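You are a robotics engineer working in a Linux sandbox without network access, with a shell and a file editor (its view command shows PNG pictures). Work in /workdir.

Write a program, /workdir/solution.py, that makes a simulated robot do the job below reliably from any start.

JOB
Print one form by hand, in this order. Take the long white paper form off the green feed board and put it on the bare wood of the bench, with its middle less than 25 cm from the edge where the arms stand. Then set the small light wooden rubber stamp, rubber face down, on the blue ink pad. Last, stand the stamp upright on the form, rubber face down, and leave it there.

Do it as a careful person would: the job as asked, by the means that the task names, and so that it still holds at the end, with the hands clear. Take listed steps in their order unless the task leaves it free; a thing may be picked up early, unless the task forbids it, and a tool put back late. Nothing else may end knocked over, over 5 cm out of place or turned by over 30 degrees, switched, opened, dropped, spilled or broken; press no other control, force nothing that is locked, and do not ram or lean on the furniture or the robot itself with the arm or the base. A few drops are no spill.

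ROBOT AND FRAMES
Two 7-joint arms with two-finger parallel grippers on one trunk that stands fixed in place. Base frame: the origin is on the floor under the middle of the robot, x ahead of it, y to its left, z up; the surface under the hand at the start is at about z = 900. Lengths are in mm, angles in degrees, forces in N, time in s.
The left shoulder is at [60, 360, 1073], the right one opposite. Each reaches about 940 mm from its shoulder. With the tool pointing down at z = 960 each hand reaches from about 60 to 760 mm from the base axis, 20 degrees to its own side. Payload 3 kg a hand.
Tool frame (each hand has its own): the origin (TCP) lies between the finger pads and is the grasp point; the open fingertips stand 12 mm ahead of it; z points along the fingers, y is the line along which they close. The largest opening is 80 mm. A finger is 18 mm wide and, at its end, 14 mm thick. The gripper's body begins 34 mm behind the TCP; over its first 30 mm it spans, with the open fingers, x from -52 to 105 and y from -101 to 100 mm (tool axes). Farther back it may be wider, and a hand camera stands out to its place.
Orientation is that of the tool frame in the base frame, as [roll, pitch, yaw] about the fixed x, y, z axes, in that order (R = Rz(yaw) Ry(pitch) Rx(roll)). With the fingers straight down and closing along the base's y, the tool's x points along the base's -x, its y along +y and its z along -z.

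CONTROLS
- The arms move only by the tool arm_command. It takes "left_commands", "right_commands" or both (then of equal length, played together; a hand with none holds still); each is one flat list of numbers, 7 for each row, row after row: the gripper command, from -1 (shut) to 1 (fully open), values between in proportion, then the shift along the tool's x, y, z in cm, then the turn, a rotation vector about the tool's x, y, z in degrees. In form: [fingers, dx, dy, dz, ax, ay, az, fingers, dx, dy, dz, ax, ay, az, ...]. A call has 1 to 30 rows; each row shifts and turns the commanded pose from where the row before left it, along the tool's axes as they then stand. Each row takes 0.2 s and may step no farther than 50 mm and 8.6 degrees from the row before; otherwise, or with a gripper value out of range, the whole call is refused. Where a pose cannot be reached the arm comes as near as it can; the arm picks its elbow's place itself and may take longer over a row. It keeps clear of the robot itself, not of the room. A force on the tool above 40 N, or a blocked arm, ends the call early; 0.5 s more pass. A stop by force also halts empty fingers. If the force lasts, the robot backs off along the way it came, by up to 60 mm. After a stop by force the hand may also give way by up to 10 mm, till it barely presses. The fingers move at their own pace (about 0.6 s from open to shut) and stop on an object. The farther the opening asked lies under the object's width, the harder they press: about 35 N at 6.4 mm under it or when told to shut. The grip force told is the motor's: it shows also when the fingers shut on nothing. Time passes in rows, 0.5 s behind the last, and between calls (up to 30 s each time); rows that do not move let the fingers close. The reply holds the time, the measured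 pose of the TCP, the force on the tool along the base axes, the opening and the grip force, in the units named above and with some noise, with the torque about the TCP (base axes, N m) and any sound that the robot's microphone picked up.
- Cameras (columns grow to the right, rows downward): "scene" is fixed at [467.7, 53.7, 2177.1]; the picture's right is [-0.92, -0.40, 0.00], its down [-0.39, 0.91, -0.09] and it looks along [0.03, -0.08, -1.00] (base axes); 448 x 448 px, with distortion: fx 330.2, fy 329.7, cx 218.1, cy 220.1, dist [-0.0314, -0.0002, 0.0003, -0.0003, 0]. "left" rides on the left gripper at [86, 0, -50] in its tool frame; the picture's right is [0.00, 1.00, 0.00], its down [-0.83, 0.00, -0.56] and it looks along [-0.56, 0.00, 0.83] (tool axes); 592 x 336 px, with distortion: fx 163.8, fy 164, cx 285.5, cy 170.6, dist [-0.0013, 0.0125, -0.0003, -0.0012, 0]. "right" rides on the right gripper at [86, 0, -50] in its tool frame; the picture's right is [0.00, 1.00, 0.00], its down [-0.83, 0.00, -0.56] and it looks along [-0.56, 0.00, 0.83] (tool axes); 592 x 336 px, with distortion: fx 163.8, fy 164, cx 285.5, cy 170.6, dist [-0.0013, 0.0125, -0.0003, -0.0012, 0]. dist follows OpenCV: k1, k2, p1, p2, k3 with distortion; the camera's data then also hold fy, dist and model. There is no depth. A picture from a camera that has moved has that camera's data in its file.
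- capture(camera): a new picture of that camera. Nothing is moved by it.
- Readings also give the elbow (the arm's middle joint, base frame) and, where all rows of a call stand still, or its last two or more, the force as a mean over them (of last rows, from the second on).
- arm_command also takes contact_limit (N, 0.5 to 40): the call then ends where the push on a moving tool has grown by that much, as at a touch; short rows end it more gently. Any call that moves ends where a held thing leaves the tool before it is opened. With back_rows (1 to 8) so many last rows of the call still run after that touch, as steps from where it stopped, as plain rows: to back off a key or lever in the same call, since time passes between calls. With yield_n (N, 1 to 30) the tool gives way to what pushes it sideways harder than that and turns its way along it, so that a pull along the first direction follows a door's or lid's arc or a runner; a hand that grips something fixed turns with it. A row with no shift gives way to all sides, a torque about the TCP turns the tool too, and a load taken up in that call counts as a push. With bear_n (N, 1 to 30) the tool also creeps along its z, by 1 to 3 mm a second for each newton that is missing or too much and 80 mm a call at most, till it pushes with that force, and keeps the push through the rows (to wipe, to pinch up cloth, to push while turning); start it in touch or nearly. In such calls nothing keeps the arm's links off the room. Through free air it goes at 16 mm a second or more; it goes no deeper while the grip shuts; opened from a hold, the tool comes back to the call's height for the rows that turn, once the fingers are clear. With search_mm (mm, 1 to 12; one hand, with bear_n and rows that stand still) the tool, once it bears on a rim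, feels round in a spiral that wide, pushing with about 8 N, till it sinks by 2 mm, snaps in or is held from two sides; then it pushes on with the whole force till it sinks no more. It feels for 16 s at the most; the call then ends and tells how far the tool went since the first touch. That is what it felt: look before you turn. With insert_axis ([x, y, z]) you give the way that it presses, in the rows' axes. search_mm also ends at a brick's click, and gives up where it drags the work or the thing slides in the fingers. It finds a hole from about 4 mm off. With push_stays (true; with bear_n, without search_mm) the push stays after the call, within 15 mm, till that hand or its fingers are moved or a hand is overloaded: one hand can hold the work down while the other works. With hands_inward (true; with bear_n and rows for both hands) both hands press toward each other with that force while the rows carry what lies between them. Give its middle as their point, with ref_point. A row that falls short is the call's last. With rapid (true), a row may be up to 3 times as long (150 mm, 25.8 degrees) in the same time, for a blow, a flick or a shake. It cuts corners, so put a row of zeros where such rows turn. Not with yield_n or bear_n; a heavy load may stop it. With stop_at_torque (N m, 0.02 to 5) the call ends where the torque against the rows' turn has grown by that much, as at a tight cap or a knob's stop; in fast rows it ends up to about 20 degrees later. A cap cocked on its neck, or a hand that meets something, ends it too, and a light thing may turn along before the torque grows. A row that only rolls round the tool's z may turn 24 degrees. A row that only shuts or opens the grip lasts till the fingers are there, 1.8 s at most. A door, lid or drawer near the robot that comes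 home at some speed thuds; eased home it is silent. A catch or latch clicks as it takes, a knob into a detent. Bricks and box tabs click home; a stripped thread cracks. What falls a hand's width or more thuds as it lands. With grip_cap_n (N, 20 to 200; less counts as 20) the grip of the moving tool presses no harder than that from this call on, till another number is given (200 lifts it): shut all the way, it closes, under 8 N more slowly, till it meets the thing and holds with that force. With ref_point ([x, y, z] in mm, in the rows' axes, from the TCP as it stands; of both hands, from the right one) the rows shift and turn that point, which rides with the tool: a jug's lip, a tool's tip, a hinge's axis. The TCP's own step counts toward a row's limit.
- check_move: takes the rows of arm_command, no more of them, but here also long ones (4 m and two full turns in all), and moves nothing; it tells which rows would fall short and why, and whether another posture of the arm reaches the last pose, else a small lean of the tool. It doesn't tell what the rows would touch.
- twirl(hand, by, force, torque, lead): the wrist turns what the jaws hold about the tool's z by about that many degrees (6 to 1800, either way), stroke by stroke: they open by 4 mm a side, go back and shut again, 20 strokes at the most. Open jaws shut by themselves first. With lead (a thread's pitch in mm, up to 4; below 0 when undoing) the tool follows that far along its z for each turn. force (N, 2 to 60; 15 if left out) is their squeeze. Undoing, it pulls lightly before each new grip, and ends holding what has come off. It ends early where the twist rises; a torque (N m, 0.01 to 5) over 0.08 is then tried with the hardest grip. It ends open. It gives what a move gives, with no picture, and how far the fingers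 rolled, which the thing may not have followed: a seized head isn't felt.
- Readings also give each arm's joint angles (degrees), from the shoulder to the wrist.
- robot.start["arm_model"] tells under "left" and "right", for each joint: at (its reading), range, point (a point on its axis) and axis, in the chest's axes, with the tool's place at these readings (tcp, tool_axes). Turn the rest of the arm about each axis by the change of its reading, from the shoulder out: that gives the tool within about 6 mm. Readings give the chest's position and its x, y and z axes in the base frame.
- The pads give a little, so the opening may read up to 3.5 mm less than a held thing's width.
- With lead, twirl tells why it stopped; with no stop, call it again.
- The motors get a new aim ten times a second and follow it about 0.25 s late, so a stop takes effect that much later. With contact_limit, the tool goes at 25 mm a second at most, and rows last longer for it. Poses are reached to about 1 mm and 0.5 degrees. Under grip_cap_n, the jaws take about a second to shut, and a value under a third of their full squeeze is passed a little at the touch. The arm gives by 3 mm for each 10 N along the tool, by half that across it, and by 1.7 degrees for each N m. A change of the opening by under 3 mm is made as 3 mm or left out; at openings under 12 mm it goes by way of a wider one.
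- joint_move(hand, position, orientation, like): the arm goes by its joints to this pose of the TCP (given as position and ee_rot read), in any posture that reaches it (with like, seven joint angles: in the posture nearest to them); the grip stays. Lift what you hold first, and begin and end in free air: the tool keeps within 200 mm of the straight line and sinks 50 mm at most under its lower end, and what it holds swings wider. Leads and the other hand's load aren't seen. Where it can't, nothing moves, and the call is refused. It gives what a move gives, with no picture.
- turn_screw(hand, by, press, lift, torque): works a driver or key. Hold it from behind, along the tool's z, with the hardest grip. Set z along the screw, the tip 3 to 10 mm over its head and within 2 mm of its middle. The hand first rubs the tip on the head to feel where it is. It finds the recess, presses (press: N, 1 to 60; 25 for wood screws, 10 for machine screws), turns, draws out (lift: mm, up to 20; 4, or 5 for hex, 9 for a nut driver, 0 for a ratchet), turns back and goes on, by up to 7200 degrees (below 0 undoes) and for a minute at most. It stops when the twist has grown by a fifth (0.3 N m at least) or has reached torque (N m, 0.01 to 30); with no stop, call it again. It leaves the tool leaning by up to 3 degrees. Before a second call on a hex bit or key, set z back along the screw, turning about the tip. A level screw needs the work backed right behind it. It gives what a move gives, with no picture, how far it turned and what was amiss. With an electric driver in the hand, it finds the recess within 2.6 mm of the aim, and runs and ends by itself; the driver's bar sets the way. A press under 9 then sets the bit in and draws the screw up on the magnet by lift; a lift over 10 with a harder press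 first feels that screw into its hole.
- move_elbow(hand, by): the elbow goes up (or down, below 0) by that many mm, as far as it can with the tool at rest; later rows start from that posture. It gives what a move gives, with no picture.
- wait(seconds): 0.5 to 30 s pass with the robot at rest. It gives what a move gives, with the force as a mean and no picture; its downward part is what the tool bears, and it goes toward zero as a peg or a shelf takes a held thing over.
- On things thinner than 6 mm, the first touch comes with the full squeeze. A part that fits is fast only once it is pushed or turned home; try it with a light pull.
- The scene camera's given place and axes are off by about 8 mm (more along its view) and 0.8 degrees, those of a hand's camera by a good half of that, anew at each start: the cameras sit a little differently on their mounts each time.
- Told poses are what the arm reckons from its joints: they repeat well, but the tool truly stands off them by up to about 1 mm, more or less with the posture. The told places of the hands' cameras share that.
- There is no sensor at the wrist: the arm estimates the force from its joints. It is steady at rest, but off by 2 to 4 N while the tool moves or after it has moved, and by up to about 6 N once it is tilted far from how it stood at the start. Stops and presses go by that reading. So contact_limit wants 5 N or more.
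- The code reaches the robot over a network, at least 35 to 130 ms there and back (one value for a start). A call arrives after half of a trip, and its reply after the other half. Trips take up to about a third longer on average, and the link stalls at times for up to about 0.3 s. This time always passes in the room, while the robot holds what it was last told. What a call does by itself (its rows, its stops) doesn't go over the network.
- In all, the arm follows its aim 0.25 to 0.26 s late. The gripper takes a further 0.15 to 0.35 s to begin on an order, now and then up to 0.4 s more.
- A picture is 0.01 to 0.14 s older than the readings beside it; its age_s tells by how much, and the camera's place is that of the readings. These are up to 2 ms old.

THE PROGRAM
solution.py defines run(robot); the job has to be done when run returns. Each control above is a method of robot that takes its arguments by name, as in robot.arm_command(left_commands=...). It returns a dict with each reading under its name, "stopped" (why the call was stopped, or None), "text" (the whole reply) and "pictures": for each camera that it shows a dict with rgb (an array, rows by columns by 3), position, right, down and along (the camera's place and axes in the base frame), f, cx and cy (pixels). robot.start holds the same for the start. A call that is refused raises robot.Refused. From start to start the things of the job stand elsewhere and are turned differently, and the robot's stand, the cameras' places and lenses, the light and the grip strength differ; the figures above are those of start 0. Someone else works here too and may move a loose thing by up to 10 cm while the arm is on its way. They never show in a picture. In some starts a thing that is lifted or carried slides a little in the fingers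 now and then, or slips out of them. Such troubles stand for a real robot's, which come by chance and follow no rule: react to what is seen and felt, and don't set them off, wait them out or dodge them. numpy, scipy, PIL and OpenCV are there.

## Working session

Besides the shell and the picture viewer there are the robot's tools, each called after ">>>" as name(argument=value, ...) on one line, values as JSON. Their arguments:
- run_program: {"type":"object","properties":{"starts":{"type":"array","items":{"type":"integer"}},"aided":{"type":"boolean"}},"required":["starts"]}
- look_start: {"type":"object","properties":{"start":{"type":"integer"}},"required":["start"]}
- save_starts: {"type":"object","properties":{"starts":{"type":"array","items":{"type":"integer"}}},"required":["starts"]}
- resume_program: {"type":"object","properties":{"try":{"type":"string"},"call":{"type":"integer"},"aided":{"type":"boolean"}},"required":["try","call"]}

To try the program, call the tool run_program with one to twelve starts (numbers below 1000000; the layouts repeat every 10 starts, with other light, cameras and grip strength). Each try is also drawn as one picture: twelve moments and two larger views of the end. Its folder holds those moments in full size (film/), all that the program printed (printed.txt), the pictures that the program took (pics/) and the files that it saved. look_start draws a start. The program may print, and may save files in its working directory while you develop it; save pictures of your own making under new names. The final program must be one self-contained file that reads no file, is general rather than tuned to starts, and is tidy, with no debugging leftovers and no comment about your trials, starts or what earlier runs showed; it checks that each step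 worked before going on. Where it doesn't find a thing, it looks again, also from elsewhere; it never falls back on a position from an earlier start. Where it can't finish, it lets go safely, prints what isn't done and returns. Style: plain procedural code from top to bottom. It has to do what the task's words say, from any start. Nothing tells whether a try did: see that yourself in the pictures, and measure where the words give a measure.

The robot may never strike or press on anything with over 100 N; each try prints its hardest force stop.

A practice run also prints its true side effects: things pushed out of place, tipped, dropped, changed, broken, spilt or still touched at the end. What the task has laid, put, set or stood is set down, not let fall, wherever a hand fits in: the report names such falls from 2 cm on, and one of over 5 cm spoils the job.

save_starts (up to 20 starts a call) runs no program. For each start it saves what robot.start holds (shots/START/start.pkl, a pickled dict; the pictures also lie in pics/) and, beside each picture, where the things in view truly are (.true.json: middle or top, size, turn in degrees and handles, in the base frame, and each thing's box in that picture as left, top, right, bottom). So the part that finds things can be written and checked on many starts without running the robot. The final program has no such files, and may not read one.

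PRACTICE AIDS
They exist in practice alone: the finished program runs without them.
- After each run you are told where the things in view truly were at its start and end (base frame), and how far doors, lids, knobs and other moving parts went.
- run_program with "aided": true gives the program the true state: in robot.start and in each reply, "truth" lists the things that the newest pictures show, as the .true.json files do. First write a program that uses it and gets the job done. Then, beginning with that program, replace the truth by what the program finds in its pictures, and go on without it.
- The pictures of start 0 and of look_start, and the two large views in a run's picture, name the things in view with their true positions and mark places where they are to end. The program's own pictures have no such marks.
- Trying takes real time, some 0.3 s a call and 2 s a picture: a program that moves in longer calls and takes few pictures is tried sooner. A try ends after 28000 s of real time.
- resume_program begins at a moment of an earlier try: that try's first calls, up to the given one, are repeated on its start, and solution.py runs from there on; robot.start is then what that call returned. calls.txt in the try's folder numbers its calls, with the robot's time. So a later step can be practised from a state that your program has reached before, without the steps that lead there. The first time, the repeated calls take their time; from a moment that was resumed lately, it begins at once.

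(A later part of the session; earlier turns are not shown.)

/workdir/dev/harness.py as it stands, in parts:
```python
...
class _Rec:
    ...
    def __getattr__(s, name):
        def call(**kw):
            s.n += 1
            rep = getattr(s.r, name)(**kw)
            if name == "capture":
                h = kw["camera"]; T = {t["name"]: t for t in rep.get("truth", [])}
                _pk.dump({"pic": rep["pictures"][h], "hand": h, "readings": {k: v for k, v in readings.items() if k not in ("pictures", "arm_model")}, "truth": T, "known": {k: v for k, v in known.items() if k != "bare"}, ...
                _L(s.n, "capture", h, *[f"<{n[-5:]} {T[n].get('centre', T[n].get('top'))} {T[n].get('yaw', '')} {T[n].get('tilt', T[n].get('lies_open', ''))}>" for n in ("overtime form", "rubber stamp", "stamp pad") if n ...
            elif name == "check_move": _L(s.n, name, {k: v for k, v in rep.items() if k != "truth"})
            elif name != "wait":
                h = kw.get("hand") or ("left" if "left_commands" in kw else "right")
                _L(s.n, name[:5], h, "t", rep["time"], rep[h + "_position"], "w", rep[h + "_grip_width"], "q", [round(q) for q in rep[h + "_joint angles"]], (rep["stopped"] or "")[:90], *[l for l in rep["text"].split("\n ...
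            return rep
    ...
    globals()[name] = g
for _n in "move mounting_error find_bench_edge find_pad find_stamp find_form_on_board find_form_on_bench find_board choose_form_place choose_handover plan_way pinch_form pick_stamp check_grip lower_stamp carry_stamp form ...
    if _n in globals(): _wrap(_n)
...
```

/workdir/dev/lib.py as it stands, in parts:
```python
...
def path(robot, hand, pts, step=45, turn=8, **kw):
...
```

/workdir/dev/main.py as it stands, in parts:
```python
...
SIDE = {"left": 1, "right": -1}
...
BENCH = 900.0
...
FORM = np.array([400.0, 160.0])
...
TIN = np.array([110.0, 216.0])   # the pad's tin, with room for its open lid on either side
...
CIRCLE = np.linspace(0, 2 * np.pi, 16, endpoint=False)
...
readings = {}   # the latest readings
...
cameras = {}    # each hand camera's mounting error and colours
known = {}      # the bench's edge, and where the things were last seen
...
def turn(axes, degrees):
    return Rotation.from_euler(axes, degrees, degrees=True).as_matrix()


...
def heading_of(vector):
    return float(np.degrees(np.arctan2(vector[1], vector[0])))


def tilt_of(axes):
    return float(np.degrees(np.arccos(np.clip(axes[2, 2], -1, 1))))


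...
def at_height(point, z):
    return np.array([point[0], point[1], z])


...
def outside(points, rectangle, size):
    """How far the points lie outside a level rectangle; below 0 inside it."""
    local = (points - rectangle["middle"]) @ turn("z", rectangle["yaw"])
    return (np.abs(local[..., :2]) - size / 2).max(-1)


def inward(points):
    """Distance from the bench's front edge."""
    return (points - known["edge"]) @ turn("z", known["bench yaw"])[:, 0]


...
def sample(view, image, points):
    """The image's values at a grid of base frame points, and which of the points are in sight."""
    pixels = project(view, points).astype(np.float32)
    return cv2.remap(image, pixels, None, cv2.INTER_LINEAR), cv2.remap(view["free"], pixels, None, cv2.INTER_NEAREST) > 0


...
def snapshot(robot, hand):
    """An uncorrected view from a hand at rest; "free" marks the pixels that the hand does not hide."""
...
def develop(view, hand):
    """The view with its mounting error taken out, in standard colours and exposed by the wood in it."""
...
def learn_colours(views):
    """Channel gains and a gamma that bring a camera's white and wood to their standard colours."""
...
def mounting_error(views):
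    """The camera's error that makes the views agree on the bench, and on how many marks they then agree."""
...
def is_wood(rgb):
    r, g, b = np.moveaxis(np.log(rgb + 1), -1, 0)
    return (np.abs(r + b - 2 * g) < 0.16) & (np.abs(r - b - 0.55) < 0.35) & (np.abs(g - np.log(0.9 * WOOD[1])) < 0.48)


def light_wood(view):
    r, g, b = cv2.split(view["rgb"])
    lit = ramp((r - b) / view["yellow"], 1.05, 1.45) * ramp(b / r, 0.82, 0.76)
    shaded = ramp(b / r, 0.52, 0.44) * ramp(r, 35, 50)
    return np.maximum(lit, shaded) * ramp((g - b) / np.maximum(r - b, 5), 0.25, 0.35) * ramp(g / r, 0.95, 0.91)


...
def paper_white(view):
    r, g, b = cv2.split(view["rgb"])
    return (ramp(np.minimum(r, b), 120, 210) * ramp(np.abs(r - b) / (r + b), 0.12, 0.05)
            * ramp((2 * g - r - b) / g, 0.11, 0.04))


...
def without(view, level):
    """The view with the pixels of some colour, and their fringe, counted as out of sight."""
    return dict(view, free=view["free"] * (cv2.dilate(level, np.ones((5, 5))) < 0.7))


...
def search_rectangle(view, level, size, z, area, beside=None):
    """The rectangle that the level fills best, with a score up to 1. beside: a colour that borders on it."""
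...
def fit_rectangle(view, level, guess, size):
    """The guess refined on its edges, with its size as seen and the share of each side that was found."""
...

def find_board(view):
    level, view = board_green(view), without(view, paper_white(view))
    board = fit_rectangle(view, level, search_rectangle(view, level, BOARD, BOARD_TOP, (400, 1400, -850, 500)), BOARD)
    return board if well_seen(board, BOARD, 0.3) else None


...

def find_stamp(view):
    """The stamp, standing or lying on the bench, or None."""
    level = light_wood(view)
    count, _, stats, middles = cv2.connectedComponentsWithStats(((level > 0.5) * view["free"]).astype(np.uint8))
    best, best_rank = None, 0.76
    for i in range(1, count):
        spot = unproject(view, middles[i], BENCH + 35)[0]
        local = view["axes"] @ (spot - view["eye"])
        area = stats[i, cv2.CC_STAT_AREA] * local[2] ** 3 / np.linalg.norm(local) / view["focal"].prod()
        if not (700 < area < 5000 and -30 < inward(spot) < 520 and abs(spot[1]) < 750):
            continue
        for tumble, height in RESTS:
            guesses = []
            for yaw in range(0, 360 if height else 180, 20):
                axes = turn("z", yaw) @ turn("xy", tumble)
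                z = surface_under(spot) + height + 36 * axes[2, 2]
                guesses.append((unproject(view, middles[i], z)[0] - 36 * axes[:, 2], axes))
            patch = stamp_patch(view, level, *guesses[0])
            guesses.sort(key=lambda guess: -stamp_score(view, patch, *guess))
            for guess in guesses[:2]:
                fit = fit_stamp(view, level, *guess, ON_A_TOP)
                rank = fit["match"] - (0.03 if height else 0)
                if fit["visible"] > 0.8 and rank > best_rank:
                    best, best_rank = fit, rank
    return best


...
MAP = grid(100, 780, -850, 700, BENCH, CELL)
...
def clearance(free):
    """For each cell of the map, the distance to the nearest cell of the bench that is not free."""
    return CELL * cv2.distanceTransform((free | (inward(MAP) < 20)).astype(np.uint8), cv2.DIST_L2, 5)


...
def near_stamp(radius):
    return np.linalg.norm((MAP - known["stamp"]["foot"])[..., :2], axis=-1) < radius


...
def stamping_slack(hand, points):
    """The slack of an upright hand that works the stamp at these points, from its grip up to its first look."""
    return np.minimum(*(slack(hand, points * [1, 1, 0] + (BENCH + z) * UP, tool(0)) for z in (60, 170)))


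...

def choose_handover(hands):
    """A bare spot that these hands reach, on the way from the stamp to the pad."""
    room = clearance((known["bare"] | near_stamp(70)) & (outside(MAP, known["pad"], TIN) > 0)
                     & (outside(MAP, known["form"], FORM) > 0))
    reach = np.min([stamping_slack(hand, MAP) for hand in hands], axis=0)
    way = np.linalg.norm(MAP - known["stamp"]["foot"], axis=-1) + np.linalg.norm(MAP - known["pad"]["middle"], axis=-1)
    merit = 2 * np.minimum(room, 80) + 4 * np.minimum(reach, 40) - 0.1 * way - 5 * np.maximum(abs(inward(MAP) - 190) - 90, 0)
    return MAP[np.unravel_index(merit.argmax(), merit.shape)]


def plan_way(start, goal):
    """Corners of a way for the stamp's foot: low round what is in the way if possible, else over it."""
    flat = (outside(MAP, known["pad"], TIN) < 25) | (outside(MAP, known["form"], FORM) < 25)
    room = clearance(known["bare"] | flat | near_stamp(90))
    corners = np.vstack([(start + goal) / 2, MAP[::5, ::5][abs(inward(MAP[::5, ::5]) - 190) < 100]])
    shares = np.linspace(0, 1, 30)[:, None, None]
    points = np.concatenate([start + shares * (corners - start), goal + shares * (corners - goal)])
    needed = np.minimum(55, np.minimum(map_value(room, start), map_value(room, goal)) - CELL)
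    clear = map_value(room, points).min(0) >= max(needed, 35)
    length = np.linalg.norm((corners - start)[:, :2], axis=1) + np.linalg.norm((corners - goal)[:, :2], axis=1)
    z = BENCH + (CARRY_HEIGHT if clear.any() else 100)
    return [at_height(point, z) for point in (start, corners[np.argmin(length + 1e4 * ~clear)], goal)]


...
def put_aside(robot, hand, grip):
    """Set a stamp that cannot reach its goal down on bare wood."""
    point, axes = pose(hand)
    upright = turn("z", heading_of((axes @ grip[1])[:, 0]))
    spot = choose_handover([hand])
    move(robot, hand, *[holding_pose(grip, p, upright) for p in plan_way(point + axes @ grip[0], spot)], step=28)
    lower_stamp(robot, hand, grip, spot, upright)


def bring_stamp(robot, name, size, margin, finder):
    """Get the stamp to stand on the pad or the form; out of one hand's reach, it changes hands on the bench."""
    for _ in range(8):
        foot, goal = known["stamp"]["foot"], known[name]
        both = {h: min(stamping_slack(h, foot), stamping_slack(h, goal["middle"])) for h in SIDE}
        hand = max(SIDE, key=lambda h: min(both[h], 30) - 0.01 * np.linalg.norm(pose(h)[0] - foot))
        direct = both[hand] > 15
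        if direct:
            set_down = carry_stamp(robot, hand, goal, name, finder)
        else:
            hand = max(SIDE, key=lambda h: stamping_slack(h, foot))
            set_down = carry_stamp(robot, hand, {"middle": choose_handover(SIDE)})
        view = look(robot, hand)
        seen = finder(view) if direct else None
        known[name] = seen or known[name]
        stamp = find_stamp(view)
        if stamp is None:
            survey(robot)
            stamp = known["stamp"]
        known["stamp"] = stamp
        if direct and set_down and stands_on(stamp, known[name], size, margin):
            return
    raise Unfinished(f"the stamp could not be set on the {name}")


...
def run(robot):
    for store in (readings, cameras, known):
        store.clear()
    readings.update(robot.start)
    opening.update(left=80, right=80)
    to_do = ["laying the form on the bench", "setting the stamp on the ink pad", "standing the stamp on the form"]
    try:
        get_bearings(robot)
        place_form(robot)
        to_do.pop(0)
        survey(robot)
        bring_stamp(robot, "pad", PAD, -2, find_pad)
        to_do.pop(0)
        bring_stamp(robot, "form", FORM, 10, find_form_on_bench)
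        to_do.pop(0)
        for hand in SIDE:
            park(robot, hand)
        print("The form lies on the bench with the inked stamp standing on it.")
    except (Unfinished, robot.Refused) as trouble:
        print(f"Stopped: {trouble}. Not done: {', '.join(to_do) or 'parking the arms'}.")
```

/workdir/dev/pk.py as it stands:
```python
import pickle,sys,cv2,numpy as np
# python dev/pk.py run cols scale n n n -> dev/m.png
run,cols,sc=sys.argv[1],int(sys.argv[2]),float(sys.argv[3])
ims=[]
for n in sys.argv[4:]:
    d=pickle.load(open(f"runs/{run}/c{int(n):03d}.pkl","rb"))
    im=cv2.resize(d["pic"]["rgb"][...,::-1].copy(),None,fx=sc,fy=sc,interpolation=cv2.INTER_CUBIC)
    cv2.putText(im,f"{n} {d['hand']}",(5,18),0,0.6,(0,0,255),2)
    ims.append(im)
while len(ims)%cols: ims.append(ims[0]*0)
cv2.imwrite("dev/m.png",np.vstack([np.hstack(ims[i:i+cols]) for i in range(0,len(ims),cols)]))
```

View /workdir/dev/m.png

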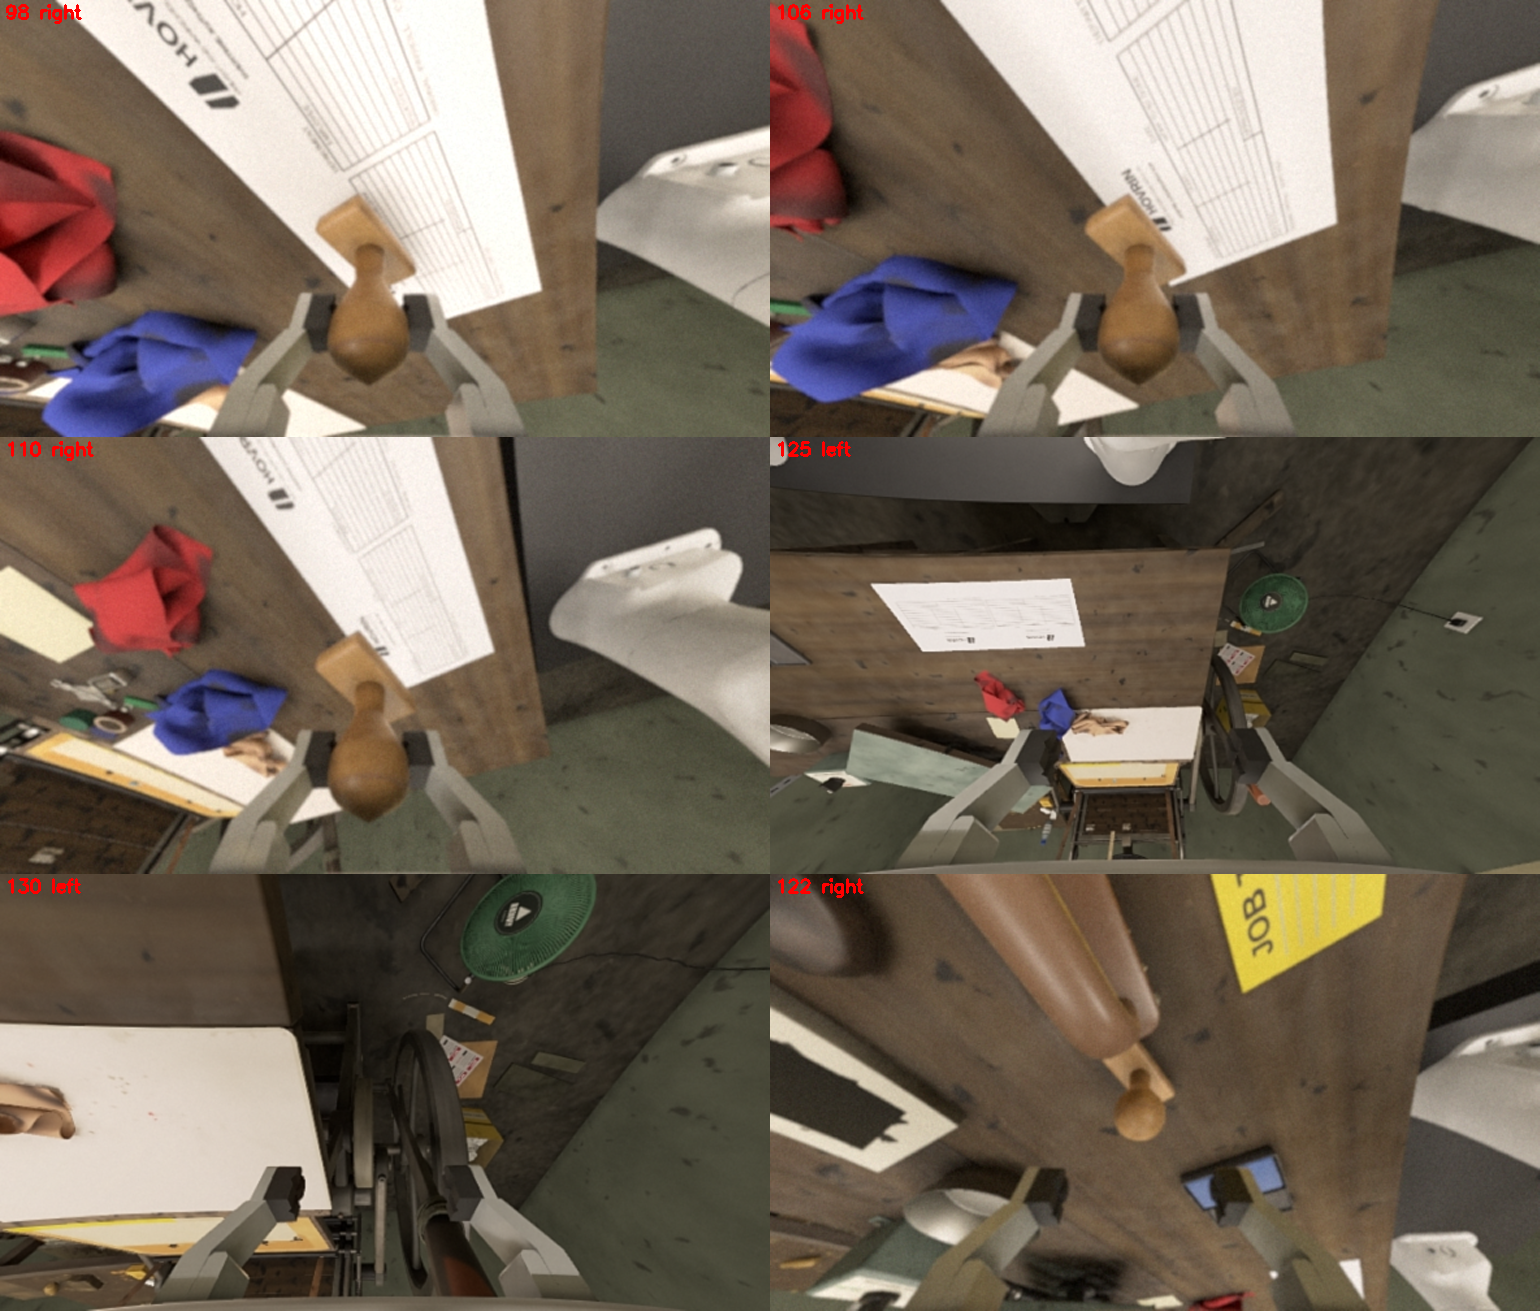

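```bash
cd /workdir && cat > dev/off.py <<'E'
import sys,glob,pickle,time,os; sys.path.insert(0,'/workdir/dev')
import numpy as np, cv2
import main as M
class R:
    def __init__(s,d): s.d=d
    def wait(s,**k): return s.d['readings']
    def capture(s,camera): return {'pictures':{camera:s.d['pic']}}
def raw(f):
    d=pickle.load(open(f,'rb')); return M.snapshot(R(d),d['hand']),d
CAL={}
def load(f):
    if isinstance(f,tuple): f=f"/workdir/runs/{f[0]}/c{f[1]:03d}.pkl"
    v,d=raw(f); run=os.path.dirname(f); h=d['hand']
    if h in d.get('cameras',{}): M.cameras[h]=d['cameras'][h]
    else:
        if (run,h) not in CAL:
            vs=[]
            for g in sorted(glob.glob(run+'/c[0-9]*.pkl')):
                w,e=raw(g)
                if e['hand']==h: vs.append(w)
                if len(vs)==3: break
            CAL[run,h]=(M.mounting_error(vs)[0],*M.learn_colours(vs))
        M.cameras[h]=CAL[run,h]
    M.known.clear(); M.known.update(d['known']); M.readings.update(d['readings'])
    return M.develop(v,h),d
def fmt(v):
    if isinstance(v, dict): return "{" + " ".join(f"{k}={fmt(x)}" for k, x in v.items() if k not in ("rgb", "free", "knob")) + "}"
    if isinstance(v, np.ndarray):
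        if v.shape == (3, 3): return f"[yaw{M.heading_of(v[:,0]):.0f} tilt{M.tilt_of(v):.0f}]"
        return str(np.round(v, 1).tolist())
    if isinstance(v, (tuple, list)): return "(" + ", ".join(fmt(x) for x in v) + ")"
    if isinstance(v, (float, np.floating)): return f"{v:.2f}"
    return str(v)
E
cat > dev/t10.py <<'E'
from off import *
for run in ("006_start3","006_start9","006_start4"):
  for f in sorted(glob.glob(f"/workdir/runs/{run}/c[0-9]*.pkl")):
    d=pickle.load(open(f,'rb'))
    if 'form' not in d['known']: continue
    p=np.array(d['readings'][d['hand']+'_position'])
    if np.linalg.norm((p-d['known']['form']['middle'])[:2])>150 or p[2]>1150: continue
    v,d=load(f)
    lv=M.paper_white(v); w=M.without(v,M.light_wood(v))
    g=M.search_rectangle(w,lv,M.FORM,M.BENCH,(50,900,-750,700)); r=M.fit_rectangle(w,lv,g,M.FORM)
    print(run[-1],f[-8:-4],p.round(),d['truth']['overtime form']['centre'],fmt(r))
E
python dev/t10.py | cut -c1-220
```

```text
3 c098 [399.  76. 987.] [380.0, 37.0, 900.0] {middle=[375.0, 156.2, 900.0] yaw=92.25 score=0.42 size=[400.0, 161.6] found=[0.0, 0.0, 0.6, 0.5]}
3 c102 [402.  76. 988.] [380.0, 37.0, 900.0] {middle=[377.0, 103.3, 900.0] yaw=92.20 score=0.42 size=[400.0, 161.5] found=[0.0, 0.0, 0.6, 0.6]}
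3 c106 [ 433.  133. 1003.] [380.0, 37.0, 900.0] {middle=[379.4, 38.4, 900.0] yaw=92.19 score=0.41 size=[400.0, 161.9] found=[0.8, 0.0, 0.4, 0.4]}
3 c110 [ 408.   89. 1098.] [380.0, 37.0, 900.0] {middle=[379.4, 38.2, 900.0] yaw=92.21 score=0.57 size=[400.0, 161.4] found=[0.9, 0.0, 0.6, 0.6]}
3 c114 [402.  78. 988.] [380.0, 37.0, 900.0] {middle=[375.0, 156.2, 900.0] yaw=92.25 score=0.42 size=[400.0, 161.4] found=[0.0, 0.0, 0.6, 0.5]}
9 c077 [378. -29. 988.] [354.0, 9.0, 900.0] {middle=[354.2, 10.2, 900.0] yaw=88.17 score=0.39 size=[400.0, 159.7] found=[0.0, 0.6, 0.6, 0.6]}
9 c081 [379. -29. 988.] [354.0, 9.0, 900.0] {middle=[354.3, 10.5, 900.0] yaw=88.21 score=0.38 size=[400.0, 159.7] found=[0.0, 0.6, 0.6, 0.6]}
9 c085 [ 413.  -84. 1002.] [354.0, 9.0, 900.0] {middle=[354.1, 9.9, 900.0] yaw=87.97 score=0.37 size=[400.0, 158.5] found=[0.0, 1.0, 0.4, 0.4]}
9 c089 [ 388.  -42. 1098.] [354.0, 9.0, 900.0] {middle=[353.8, 9.8, 900.0] yaw=87.81 score=0.61 size=[400.0, 158.4] found=[0.0, 1.0, 0.6, 0.6]}
9 c093 [379. -29. 988.] [354.0, 9.0, 900.0] {middle=[354.0, 10.7, 900.0] yaw=88.18 score=0.38 size=[400.0, 159.3] found=[0.0, 0.6, 0.6, 0.6]}
9 c111 [383. -24. 990.] [354.0, 9.0, 900.0] {middle=[354.4, 10.3, 900.0] yaw=88.06 score=0.42 size=[400.0, 159.0] found=[0.0, 0.7, 0.6, 0.5]}
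9 c115 [383. -24. 989.] [354.0, 9.0, 900.0] {middle=[354.1, 10.2, 900.0] yaw=88.11 score=0.42 size=[400.0, 159.0] found=[0.0, 0.7, 0.6, 0.5]}
9 c119 [ 424.  -74. 1004.] [354.0, 9.0, 900.0] {middle=[354.2, 10.2, 900.0] yaw=87.96 score=0.38 size=[400.0, 158.0] found=[0.0, 1.0, 0.3, 0.7]}
9 c123 [ 393.  -36. 1100.] [354.0, 9.0, 900.0] {middle=[353.9, 9.8, 900.0] yaw=88.22 score=0.61 size=[400.0, 159.1] found=[0.0, 1.0, 0.6, 1.0]}
9 c127 [383. -24. 989.] [354.0, 9.0, 900.0] {middle=[354.1, 10.5, 900.0] yaw=88.16 score=0.41 size=[400.0, 159.1] found=[0.0, 0.7, 0.6, 0.5]}
9 c145 [381. -26. 989.] [354.0, 9.0, 900.0] {middle=[354.2, 9.9, 900.0] yaw=87.90 score=0.41 size=[400.0, 158.5] found=[0.0, 0.7, 0.6, 0.5]}
9 c149 [382. -24. 988.] [354.0, 9.0, 900.0] {middle=[354.2, 10.3, 900.0] yaw=87.95 score=0.40 size=[400.0, 158.5] found=[0.0, 0.7, 0.6, 0.5]}
9 c153 [ 423.  -75. 1003.] [354.0, 9.0, 900.0] {middle=[354.2, 10.5, 900.0] yaw=87.91 score=0.37 size=[400.0, 158.0] found=[0.0, 1.0, 0.3, 0.7]}
9 c157 [ 393.  -36. 1098.] [354.0, 9.0, 900.0] {middle=[354.4, 9.9, 900.0] yaw=88.13 score=0.60 size=[400.0, 159.2] found=[0.0, 1.0, 0.6, 1.0]}
9 c161 [382. -25. 988.] [354.0, 9.0, 900.0] {middle=[354.1, 10.2, 900.0] yaw=87.89 score=0.40 size=[400.0, 158.4] found=[0.0, 0.7, 0.6, 0.5]}
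9 c179 [382. -24. 987.] [354.0, 9.0, 900.0] {middle=[354.3, 10.4, 900.0] yaw=88.17 score=0.41 size=[400.0, 159.3] found=[0.0, 0.7, 0.6, 0.5]}
9 c183 [384. -24. 988.] [354.0, 9.0, 900.0] {middle=[354.1, 10.1, 900.0] yaw=88.10 score=0.42 size=[400.0, 159.1] found=[0.0, 0.7, 0.6, 0.5]}
9 c187 [ 425.  -73. 1003.] [354.0, 9.0, 900.0] {middle=[354.2, 10.1, 900.0] yaw=88.21 score=0.38 size=[400.0, 159.0] found=[0.0, 1.0, 0.3, 0.7]}
9 c191 [ 394.  -36. 1097.] [354.0, 9.0, 900.0] {middle=[354.1, 10.2, 900.0] yaw=88.18 score=0.61 size=[400.0, 159.2] found=[0.0, 1.0, 0.6, 1.0]}
9 c195 [383. -24. 988.] [354.0, 9.0, 900.0] {middle=[354.0, 9.9, 900.0] yaw=88.09 score=0.41 size=[400.0, 159.1] found=[0.0, 0.7, 0.6, 0.5]}
9 c213 [382. -25. 988.] [354.0, 9.0, 900.0] {middle=[354.0, 10.3, 900.0] yaw=87.94 score=0.41 size=[400.0, 158.5] found=[0.0, 0.6, 0.6, 0.5]}
9 c217 [382. -25. 988.] [354.0, 9.0, 900.0] {middle=[354.2, 10.0, 900.0] yaw=87.91 score=0.41 size=[400.0, 158.4] found=[0.0, 0.6, 0.6, 0.5]}
9 c221 [ 422.  -75. 1003.] [354.0, 9.0, 900.0] {middle=[354.7, 9.8, 900.0] yaw=87.66 score=0.38 size=[400.0, 157.2] found=[0.0, 1.0, 0.4, 0.7]}
9 c225 [ 391.  -37. 1098.] [354.0, 9.0, 900.0] {middle=[354.3, 10.0, 900.0] yaw=88.20 score=0.60 size=[400.0, 159.4] found=[0.0, 1.0, 0.6, 0.9]}
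9 c229 [382. -25. 988.] [354.0, 9.0, 900.0] {middle=[354.2, 10.5, 900.0] yaw=87.92 score=0.40 size=[400.0, 158.5] found=[0.0, 0.6, 0.6, 0.5]}
9 c247 [382. -24. 988.] [354.0, 9.0, 900.0] {middle=[354.0, 10.1, 900.0] yaw=88.08 score=0.41 size=[400.0, 159.1] found=[0.0, 0.7, 0.6, 0.5]}
9 c251 [382. -24. 989.] [354.0, 9.0, 900.0] {middle=[354.3, 10.1, 900.0] yaw=88.06 score=0.41 size=[400.0, 159.1] found=[0.0, 0.7, 0.6, 0.5]}
9 c255 [ 424.  -75. 1004.] [354.0, 9.0, 900.0] {middle=[354.2, 10.1, 900.0] yaw=88.12 score=0.38 size=[400.0, 159.0] found=[0.0, 1.0, 0.3, 0.7]}
9 c259 [ 392.  -36. 1099.] [354.0, 9.0, 900.0] {middle=[353.9, 10.1, 900.0] yaw=88.18 score=0.61 size=[400.0, 159.1] found=[0.0, 1.0, 0.6, 1.0]}
9 c263 [382. -24. 988.] [354.0, 9.0, 900.0] {middle=[354.1, 10.0, 900.0] yaw=88.12 score=0.41 size=[400.0, 159.2] found=[0.0, 0.7, 0.6, 0.5]}
9 c281 [383. -24. 987.] [354.0, 9.0, 900.0] {middle=[354.2, 10.1, 900.0] yaw=88.07 score=0.41 size=[400.0, 159.1] found=[0.0, 0.7, 0.6, 0.5]}
9 c285 [383. -25. 988.] [354.0, 9.0, 900.0] {middle=[354.0, 9.9, 900.0] yaw=88.17 score=0.41 size=[400.0, 159.1] found=[0.0, 0.7, 0.6, 0.5]}
9 c289 [ 425.  -75. 1002.] [354.0, 9.0, 900.0] {middle=[354.3, 10.0, 900.0] yaw=88.01 score=0.38 size=[400.0, 158.8] found=[0.0, 1.0, 0.3, 0.7]}
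9 c293 [ 393.  -37. 1098.] [354.0, 9.0, 900.0] {middle=[354.0, 10.2, 900.0] yaw=88.26 score=0.61 size=[400.0, 159.4] found=[0.0, 1.0, 0.6, 1.0]}
9 c297 [384. -25. 987.] [354.0, 9.0, 900.0] {middle=[354.1, 10.4, 900.0] yaw=88.07 score=0.41 size=[400.0, 159.0] found=[0.0, 0.7, 0.6, 0.5]}
9 c315 [382. -25. 988.] [354.0, 9.0, 900.0] {middle=[354.0, 10.7, 900.0] yaw=87.87 score=0.41 size=[400.0, 158.2] found=[0.0, 0.6, 0.6, 0.5]}
9 c319 [382. -25. 988.] [354.0, 9.0, 900.0] {middle=[354.0, 10.3, 900.0] yaw=87.87 score=0.40 size=[400.0, 158.3] found=[0.0, 0.6, 0.6, 0.5]}
9 c323 [ 422.  -76. 1003.] [354.0, 9.0, 900.0] {middle=[354.7, 10.0, 900.0] yaw=87.66 score=0.37 size=[400.0, 157.1] found=[0.0, 1.0, 0.4, 0.7]}
9 c327 [ 392.  -37. 1098.] [354.0, 9.0, 900.0] {middle=[354.2, 10.0, 900.0] yaw=88.19 score=0.60 size=[400.0, 159.3] found=[0.0, 1.0, 0.6, 1.0]}
9 c331 [383. -26. 988.] [354.0, 9.0, 900.0] {middle=[354.4, 10.1, 900.0] yaw=87.94 score=0.40 size=[400.0, 158.6] found=[0.0, 0.7, 0.6, 0.5]}
4 c078 [412.  38. 989.] [370.0, 20.0, 900.0] {middle=[370.4, 21.7, 900.0] yaw=89.29 score=0.62 size=[399.5, 160.1] found=[1.0, 0.1, 0.5, 0.7]}
4 c084 [ 370.   21. 1017.] [370.0, 20.0, 900.0] {middle=[370.4, 21.0, 900.0] yaw=89.30 score=0.75 size=[401.4, 160.5] found=[0.9, 0.8, 0.8, 0.8]}
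```

```bash
cd /workdir && python - <<'E'
import re
s=open('dev/main.py').read()
s=s.replace('''def find_board(view):''','''def follow_form(view):
    """The form on the bench, from a low view that may show little more than its long sides."""
    level, view = paper_white(view), without(view, light_wood(view))
    x, y, _ = last = known["form"]["middle"]
    form = fit_rectangle(view, level, search_rectangle(view, level, FORM, BENCH, (x - 340, x + 340, y - 340, y + 340)), FORM)
    if form["found"][:2].max() < 0.5:
        lengthwise = turn("z", form["yaw"])[:, 0]
        form["middle"] = form["middle"] + lengthwise * ((last - form["middle"]) @ lengthwise)
    clear = form["score"] > 0.25 and form["found"][2:].min() >= 0.2 and np.abs(form["size"] - FORM).max() < 12
    return form if clear else None


def find_board(view):''')
s=s.replace('''def find_stamp(view):
    """The stamp, standing or lying on the bench, or None."""''','''def bench_share(view, point):
    """How much of what the view shows around the point is bare wood, the form or the pad's tin."""
    ring = at_height(point, BENCH) + np.multiply.outer([50, 70, 90], np.c_[np.cos(CIRCLE), np.sin(CIRCLE), 0 * CIRCLE])
    colours, seen = sample(view, view["rgb"], ring)
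    belongs = is_wood(colours)
    for name, size in (("pad", TIN), ("form", FORM)):
        if name in known:
            belongs |= outside(ring, known[name], size) < 0
    return (belongs & seen).sum() / max(seen.sum(), 1)


def find_stamp(view):
    """The stamp, standing or lying on the bench, or None."""''')
s=s.replace('''bring_stamp(robot, "form", FORM, 10, find_form_on_bench)''','''bring_stamp(robot, "form", FORM, 10, follow_form)''')
open('dev/main.py','w').write(s)
h=open('dev/harness.py').read()
h=h.replace('"truth": T, ','"truth": T, "cameras": dict(cameras), ').replace('if k != "bare"}','}').replace("find_form_on_bench find_board","find_form_on_bench follow_form find_board")
open('dev/harness.py','w').write(h)
E
cat > dev/t11.py <<'E'
from off import *
for run in ("006_start3","006_start9","006_start4"):
  for f in sorted(glob.glob(f"/workdir/runs/{run}/c[0-9]*.pkl"))[:60]:
    d=pickle.load(open(f,'rb'))
    if 'edge' not in d['known']: continue
    v,d=load(f)
    s=M.find_stamp(v)
    if s is None: continue
    t=np.array(d['truth']['rubber stamp']['centre']); e=np.linalg.norm((s['foot']-t)[:2])
    print(run[-1],f[-8:-4],d['hand'],v['hand'][0].round(),'FALSE' if e>40 else '',f"err {e:.1f} match {s['match']:.2f} tilt {M.tilt_of(s['axes']):.0f} share {M.bench_share(v,s['foot']):.2f}")
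E
python dev/t11.py | cut -c1-220
```

```text
3 c021 right [ 500. -200. 1240.]  err 3.7 match 0.93 tilt 0 share 0.73
3 c034 right [ 270. -381. 1299.]  err 5.1 match 0.86 tilt 0 share 0.79
3 c041 left [ 330.   60. 1189.] FALSE err 111.3 match 0.89 tilt 110 share 0.30
3 c044 left [ 269.  380. 1299.]  err 1.1 match 0.85 tilt 0 share 0.85
3 c046 right [ 270. -381. 1299.]  err 3.5 match 0.86 tilt 0 share 0.79
3 c049 left [ 613.  297. 1071.]  err 1.0 match 0.93 tilt 0 share 0.81
3 c052 left [ 614.  292. 1016.]  err 0.4 match 0.96 tilt 0 share 0.81
3 c055 left [614. 293. 958.]  err 0.8 match 0.80 tilt 0 share 0.84
3 c066 left [ 485. -240. 1015.]  err 0.7 match 0.96 tilt 0 share 0.92
3 c070 right [ 486. -240. 1071.]  err 0.9 match 0.94 tilt 0 share 0.96
3 c073 right [ 486. -241. 1016.]  err 0.9 match 0.96 tilt 0 share 0.94
3 c076 right [ 487. -240.  959.]  err 1.0 match 0.90 tilt 0 share 0.91
3 c087 right [ 450. -531. 1030.]  err 1.6 match 0.95 tilt 0 share 0.94
3 c090 right [ 450. -531. 1030.]  err 1.6 match 0.95 tilt 0 share 0.96
3 c093 right [ 450. -531.  972.]  err 0.6 match 0.91 tilt 0 share 0.96
3 c125 left [ 268.  378. 1304.] FALSE err 1329.7 match 0.87 tilt 90 share 0.46
3 c127 right [ 271. -380. 1300.]  err 3.8 match 0.83 tilt 0 share 0.90
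3 c130 left [ 703.  632. 1026.] FALSE err 1100.6 match 0.91 tilt 110 share 0.12
3 c141 left [ 270.  380. 1300.] FALSE err 1329.4 match 0.87 tilt 90 share 0.41
3 c143 right [ 271. -380. 1300.]  err 3.6 match 0.85 tilt 0 share 0.90
3 c146 left [ 707.  633. 1026.] FALSE err 1103.2 match 0.91 tilt 110 share 0.09
3 c157 left [ 270.  383. 1299.] FALSE err 1329.9 match 0.89 tilt 90 share 0.40
3 c159 right [ 271. -380. 1300.]  err 3.6 match 0.85 tilt 0 share 0.88
3 c162 left [ 705.  633. 1026.] FALSE err 1090.2 match 0.83 tilt 110 share 0.11
3 c173 left [ 271.  380. 1302.] FALSE err 1330.3 match 0.89 tilt 90 share 0.39
3 c175 right [ 271. -380. 1300.]  err 3.6 match 0.85 tilt 0 share 0.88
3 c178 left [ 707.  635. 1025.] FALSE err 1105.7 match 0.87 tilt 110 share 0.15
3 c189 left [ 271.  381. 1300.] FALSE err 1343.4 match 0.88 tilt 90 share 0.37
3 c191 right [ 271. -380. 1300.]  err 3.5 match 0.85 tilt 0 share 0.90
3 c199 left [ 270.  380. 1299.] FALSE err 1328.2 match 0.87 tilt 90 share 0.43
9 c021 right [ 499. -198. 1239.] FALSE err 135.5 match 0.84 tilt 110 share 0.19
9 c034 right [ 271. -382. 1300.]  err 8.5 match 0.87 tilt 0 share 0.90
9 c041 left [ 330.   60. 1190.]  err 2.0 match 0.86 tilt 0 share 0.91
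9 c044 left [ 270.  380. 1301.]  err 0.8 match 0.85 tilt 0 share 0.92
9 c046 right [ 271. -382. 1300.]  err 8.3 match 0.87 tilt 0 share 0.88
9 c049 left [ 591.  447. 1073.]  err 1.2 match 0.96 tilt 0 share 0.90
9 c052 left [ 592.  438. 1016.]  err 0.5 match 0.96 tilt 0 share 0.83
9 c055 left [592. 438. 958.]  err 0.6 match 0.93 tilt 0 share 0.87
9 c066 left [ 356. -298. 1029.]  err 0.3 match 0.92 tilt 0 share 0.98
9 c069 left [ 356. -298. 1030.]  err 1.2 match 0.93 tilt 0 share 0.94
9 c072 left [ 357. -300.  972.]  err 1.9 match 0.81 tilt 0 share 0.96
9 c100 left [ 490. -196. 1016.]  err 0.2 match 0.92 tilt 0 share 0.92
9 c103 left [ 489. -194. 1016.]  err 0.1 match 0.92 tilt 0 share 0.96
9 c106 left [ 489. -194.  959.]  err 1.3 match 0.85 tilt 0 share 0.93
9 c134 left [ 491. -190. 1017.]  err 0.7 match 0.92 tilt 0 share 0.94
9 c137 left [ 491. -191. 1016.]  err 0.3 match 0.92 tilt 0 share 0.94
9 c140 left [ 491. -190.  958.]  err 2.0 match 0.77 tilt 0 share 0.93
9 c168 left [ 491. -190. 1016.]  err 0.7 match 0.92 tilt 0 share 0.92
9 c171 left [ 491. -190. 1016.]  err 1.0 match 0.92 tilt 0 share 0.94
9 c174 left [ 490. -190.  958.]  err 2.1 match 0.84 tilt 0 share 0.93
9 c202 left [ 490. -190. 1016.]  err 0.3 match 0.92 tilt 0 share 0.94
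9 c205 left [ 490. -190. 1017.]  err 0.3 match 0.92 tilt 0 share 0.96
9 c208 left [ 490. -189.  958.]  err 1.3 match 0.79 tilt 0 share 0.91
9 c236 left [ 490. -190. 1016.]  err 0.3 match 0.92 tilt 0 share 0.94
9 c239 left [ 490. -190. 1016.]  err 0.2 match 0.92 tilt 0 share 0.94
9 c242 left [ 491. -189.  959.]  err 0.8 match 0.86 tilt 0 share 0.93
4 c021 right [ 500. -200. 1239.]  err 1.0 match 0.93 tilt 0 share 0.87
4 c034 right [ 271. -381. 1300.]  err 2.6 match 0.88 tilt 0 share 0.94
4 c041 left [ 331.   60. 1189.]  err 1.4 match 0.92 tilt 0 share 0.88
4 c044 left [ 270.  380. 1299.]  err 2.4 match 0.87 tilt 0 share 0.85
4 c046 right [ 271. -380. 1300.]  err 4.2 match 0.87 tilt 0 share 0.88
4 c049 right [ 524.  201. 1069.]  err 1.0 match 0.95 tilt 0 share 0.85
4 c052 right [ 523.  204. 1016.]  err 0.5 match 0.96 tilt 0 share 0.83
4 c055 right [525. 204. 958.]  err 1.1 match 0.94 tilt 0 share 0.84
4 c067 right [ 374. -403. 1030.]  err 1.1 match 0.95 tilt 0 share 0.94
4 c070 right [ 374. -402. 1030.]  err 1.2 match 0.94 tilt 0 share 1.00
4 c073 right [ 374. -401.  972.]  err 0.6 match 0.87 tilt 0 share 0.96
4 c084 right [ 370.   21. 1017.]  err 0.6 match 0.97 tilt 0 share 0.96
```

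```bash
cd /workdir && python - <<'E'
s=open('dev/main.py').read()
s=s.replace('''                if fit["visible"] > 0.8 and rank > best_rank:''','''                if fit["visible"] > 0.8 and rank > best_rank and bench_share(view, fit["foot"]) > 0.55:''')
a=s.index('def choose_handover'); b=s.index('def plan_way')
s=s[:a]+'''def choose_spot(hands, start, goal):
    """A bare spot for the stamp that these hands reach, on the way from the start to the goal."""
    room = clearance((known["bare"] | near_stamp(70)) & (outside(MAP, known["pad"], TIN) > 0)
                     & (outside(MAP, known["form"], FORM) > 0))
    reach = np.min([stamping_slack(hand, MAP) for hand in hands], axis=0)
    way = np.linalg.norm(MAP - start, axis=-1) + np.linalg.norm(MAP - goal, axis=-1)
    merit = 2 * np.minimum(room, 80) + 4 * np.minimum(reach, 40) - 0.1 * way - 5 * np.maximum(abs(inward(MAP) - 190) - 90, 0)
    return MAP[np.unravel_index(merit.argmax(), merit.shape)]


'''+s[b:]
s=s.replace("spot = choose_handover([hand])","spot = choose_spot([hand], point, point)")
s=s.replace('''{"middle": choose_handover(SIDE)}''','''{"middle": choose_spot(SIDE, foot, goal["middle"])}''')
open('dev/main.py','w').write(s)
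h=open('dev/harness.py').read()
h=h.replace("choose_handover","choose_spot")
open('dev/harness.py','w').write(h)
E
cat dev/main.py dev/harness.py > solution.py
```

```text
(no output)
```

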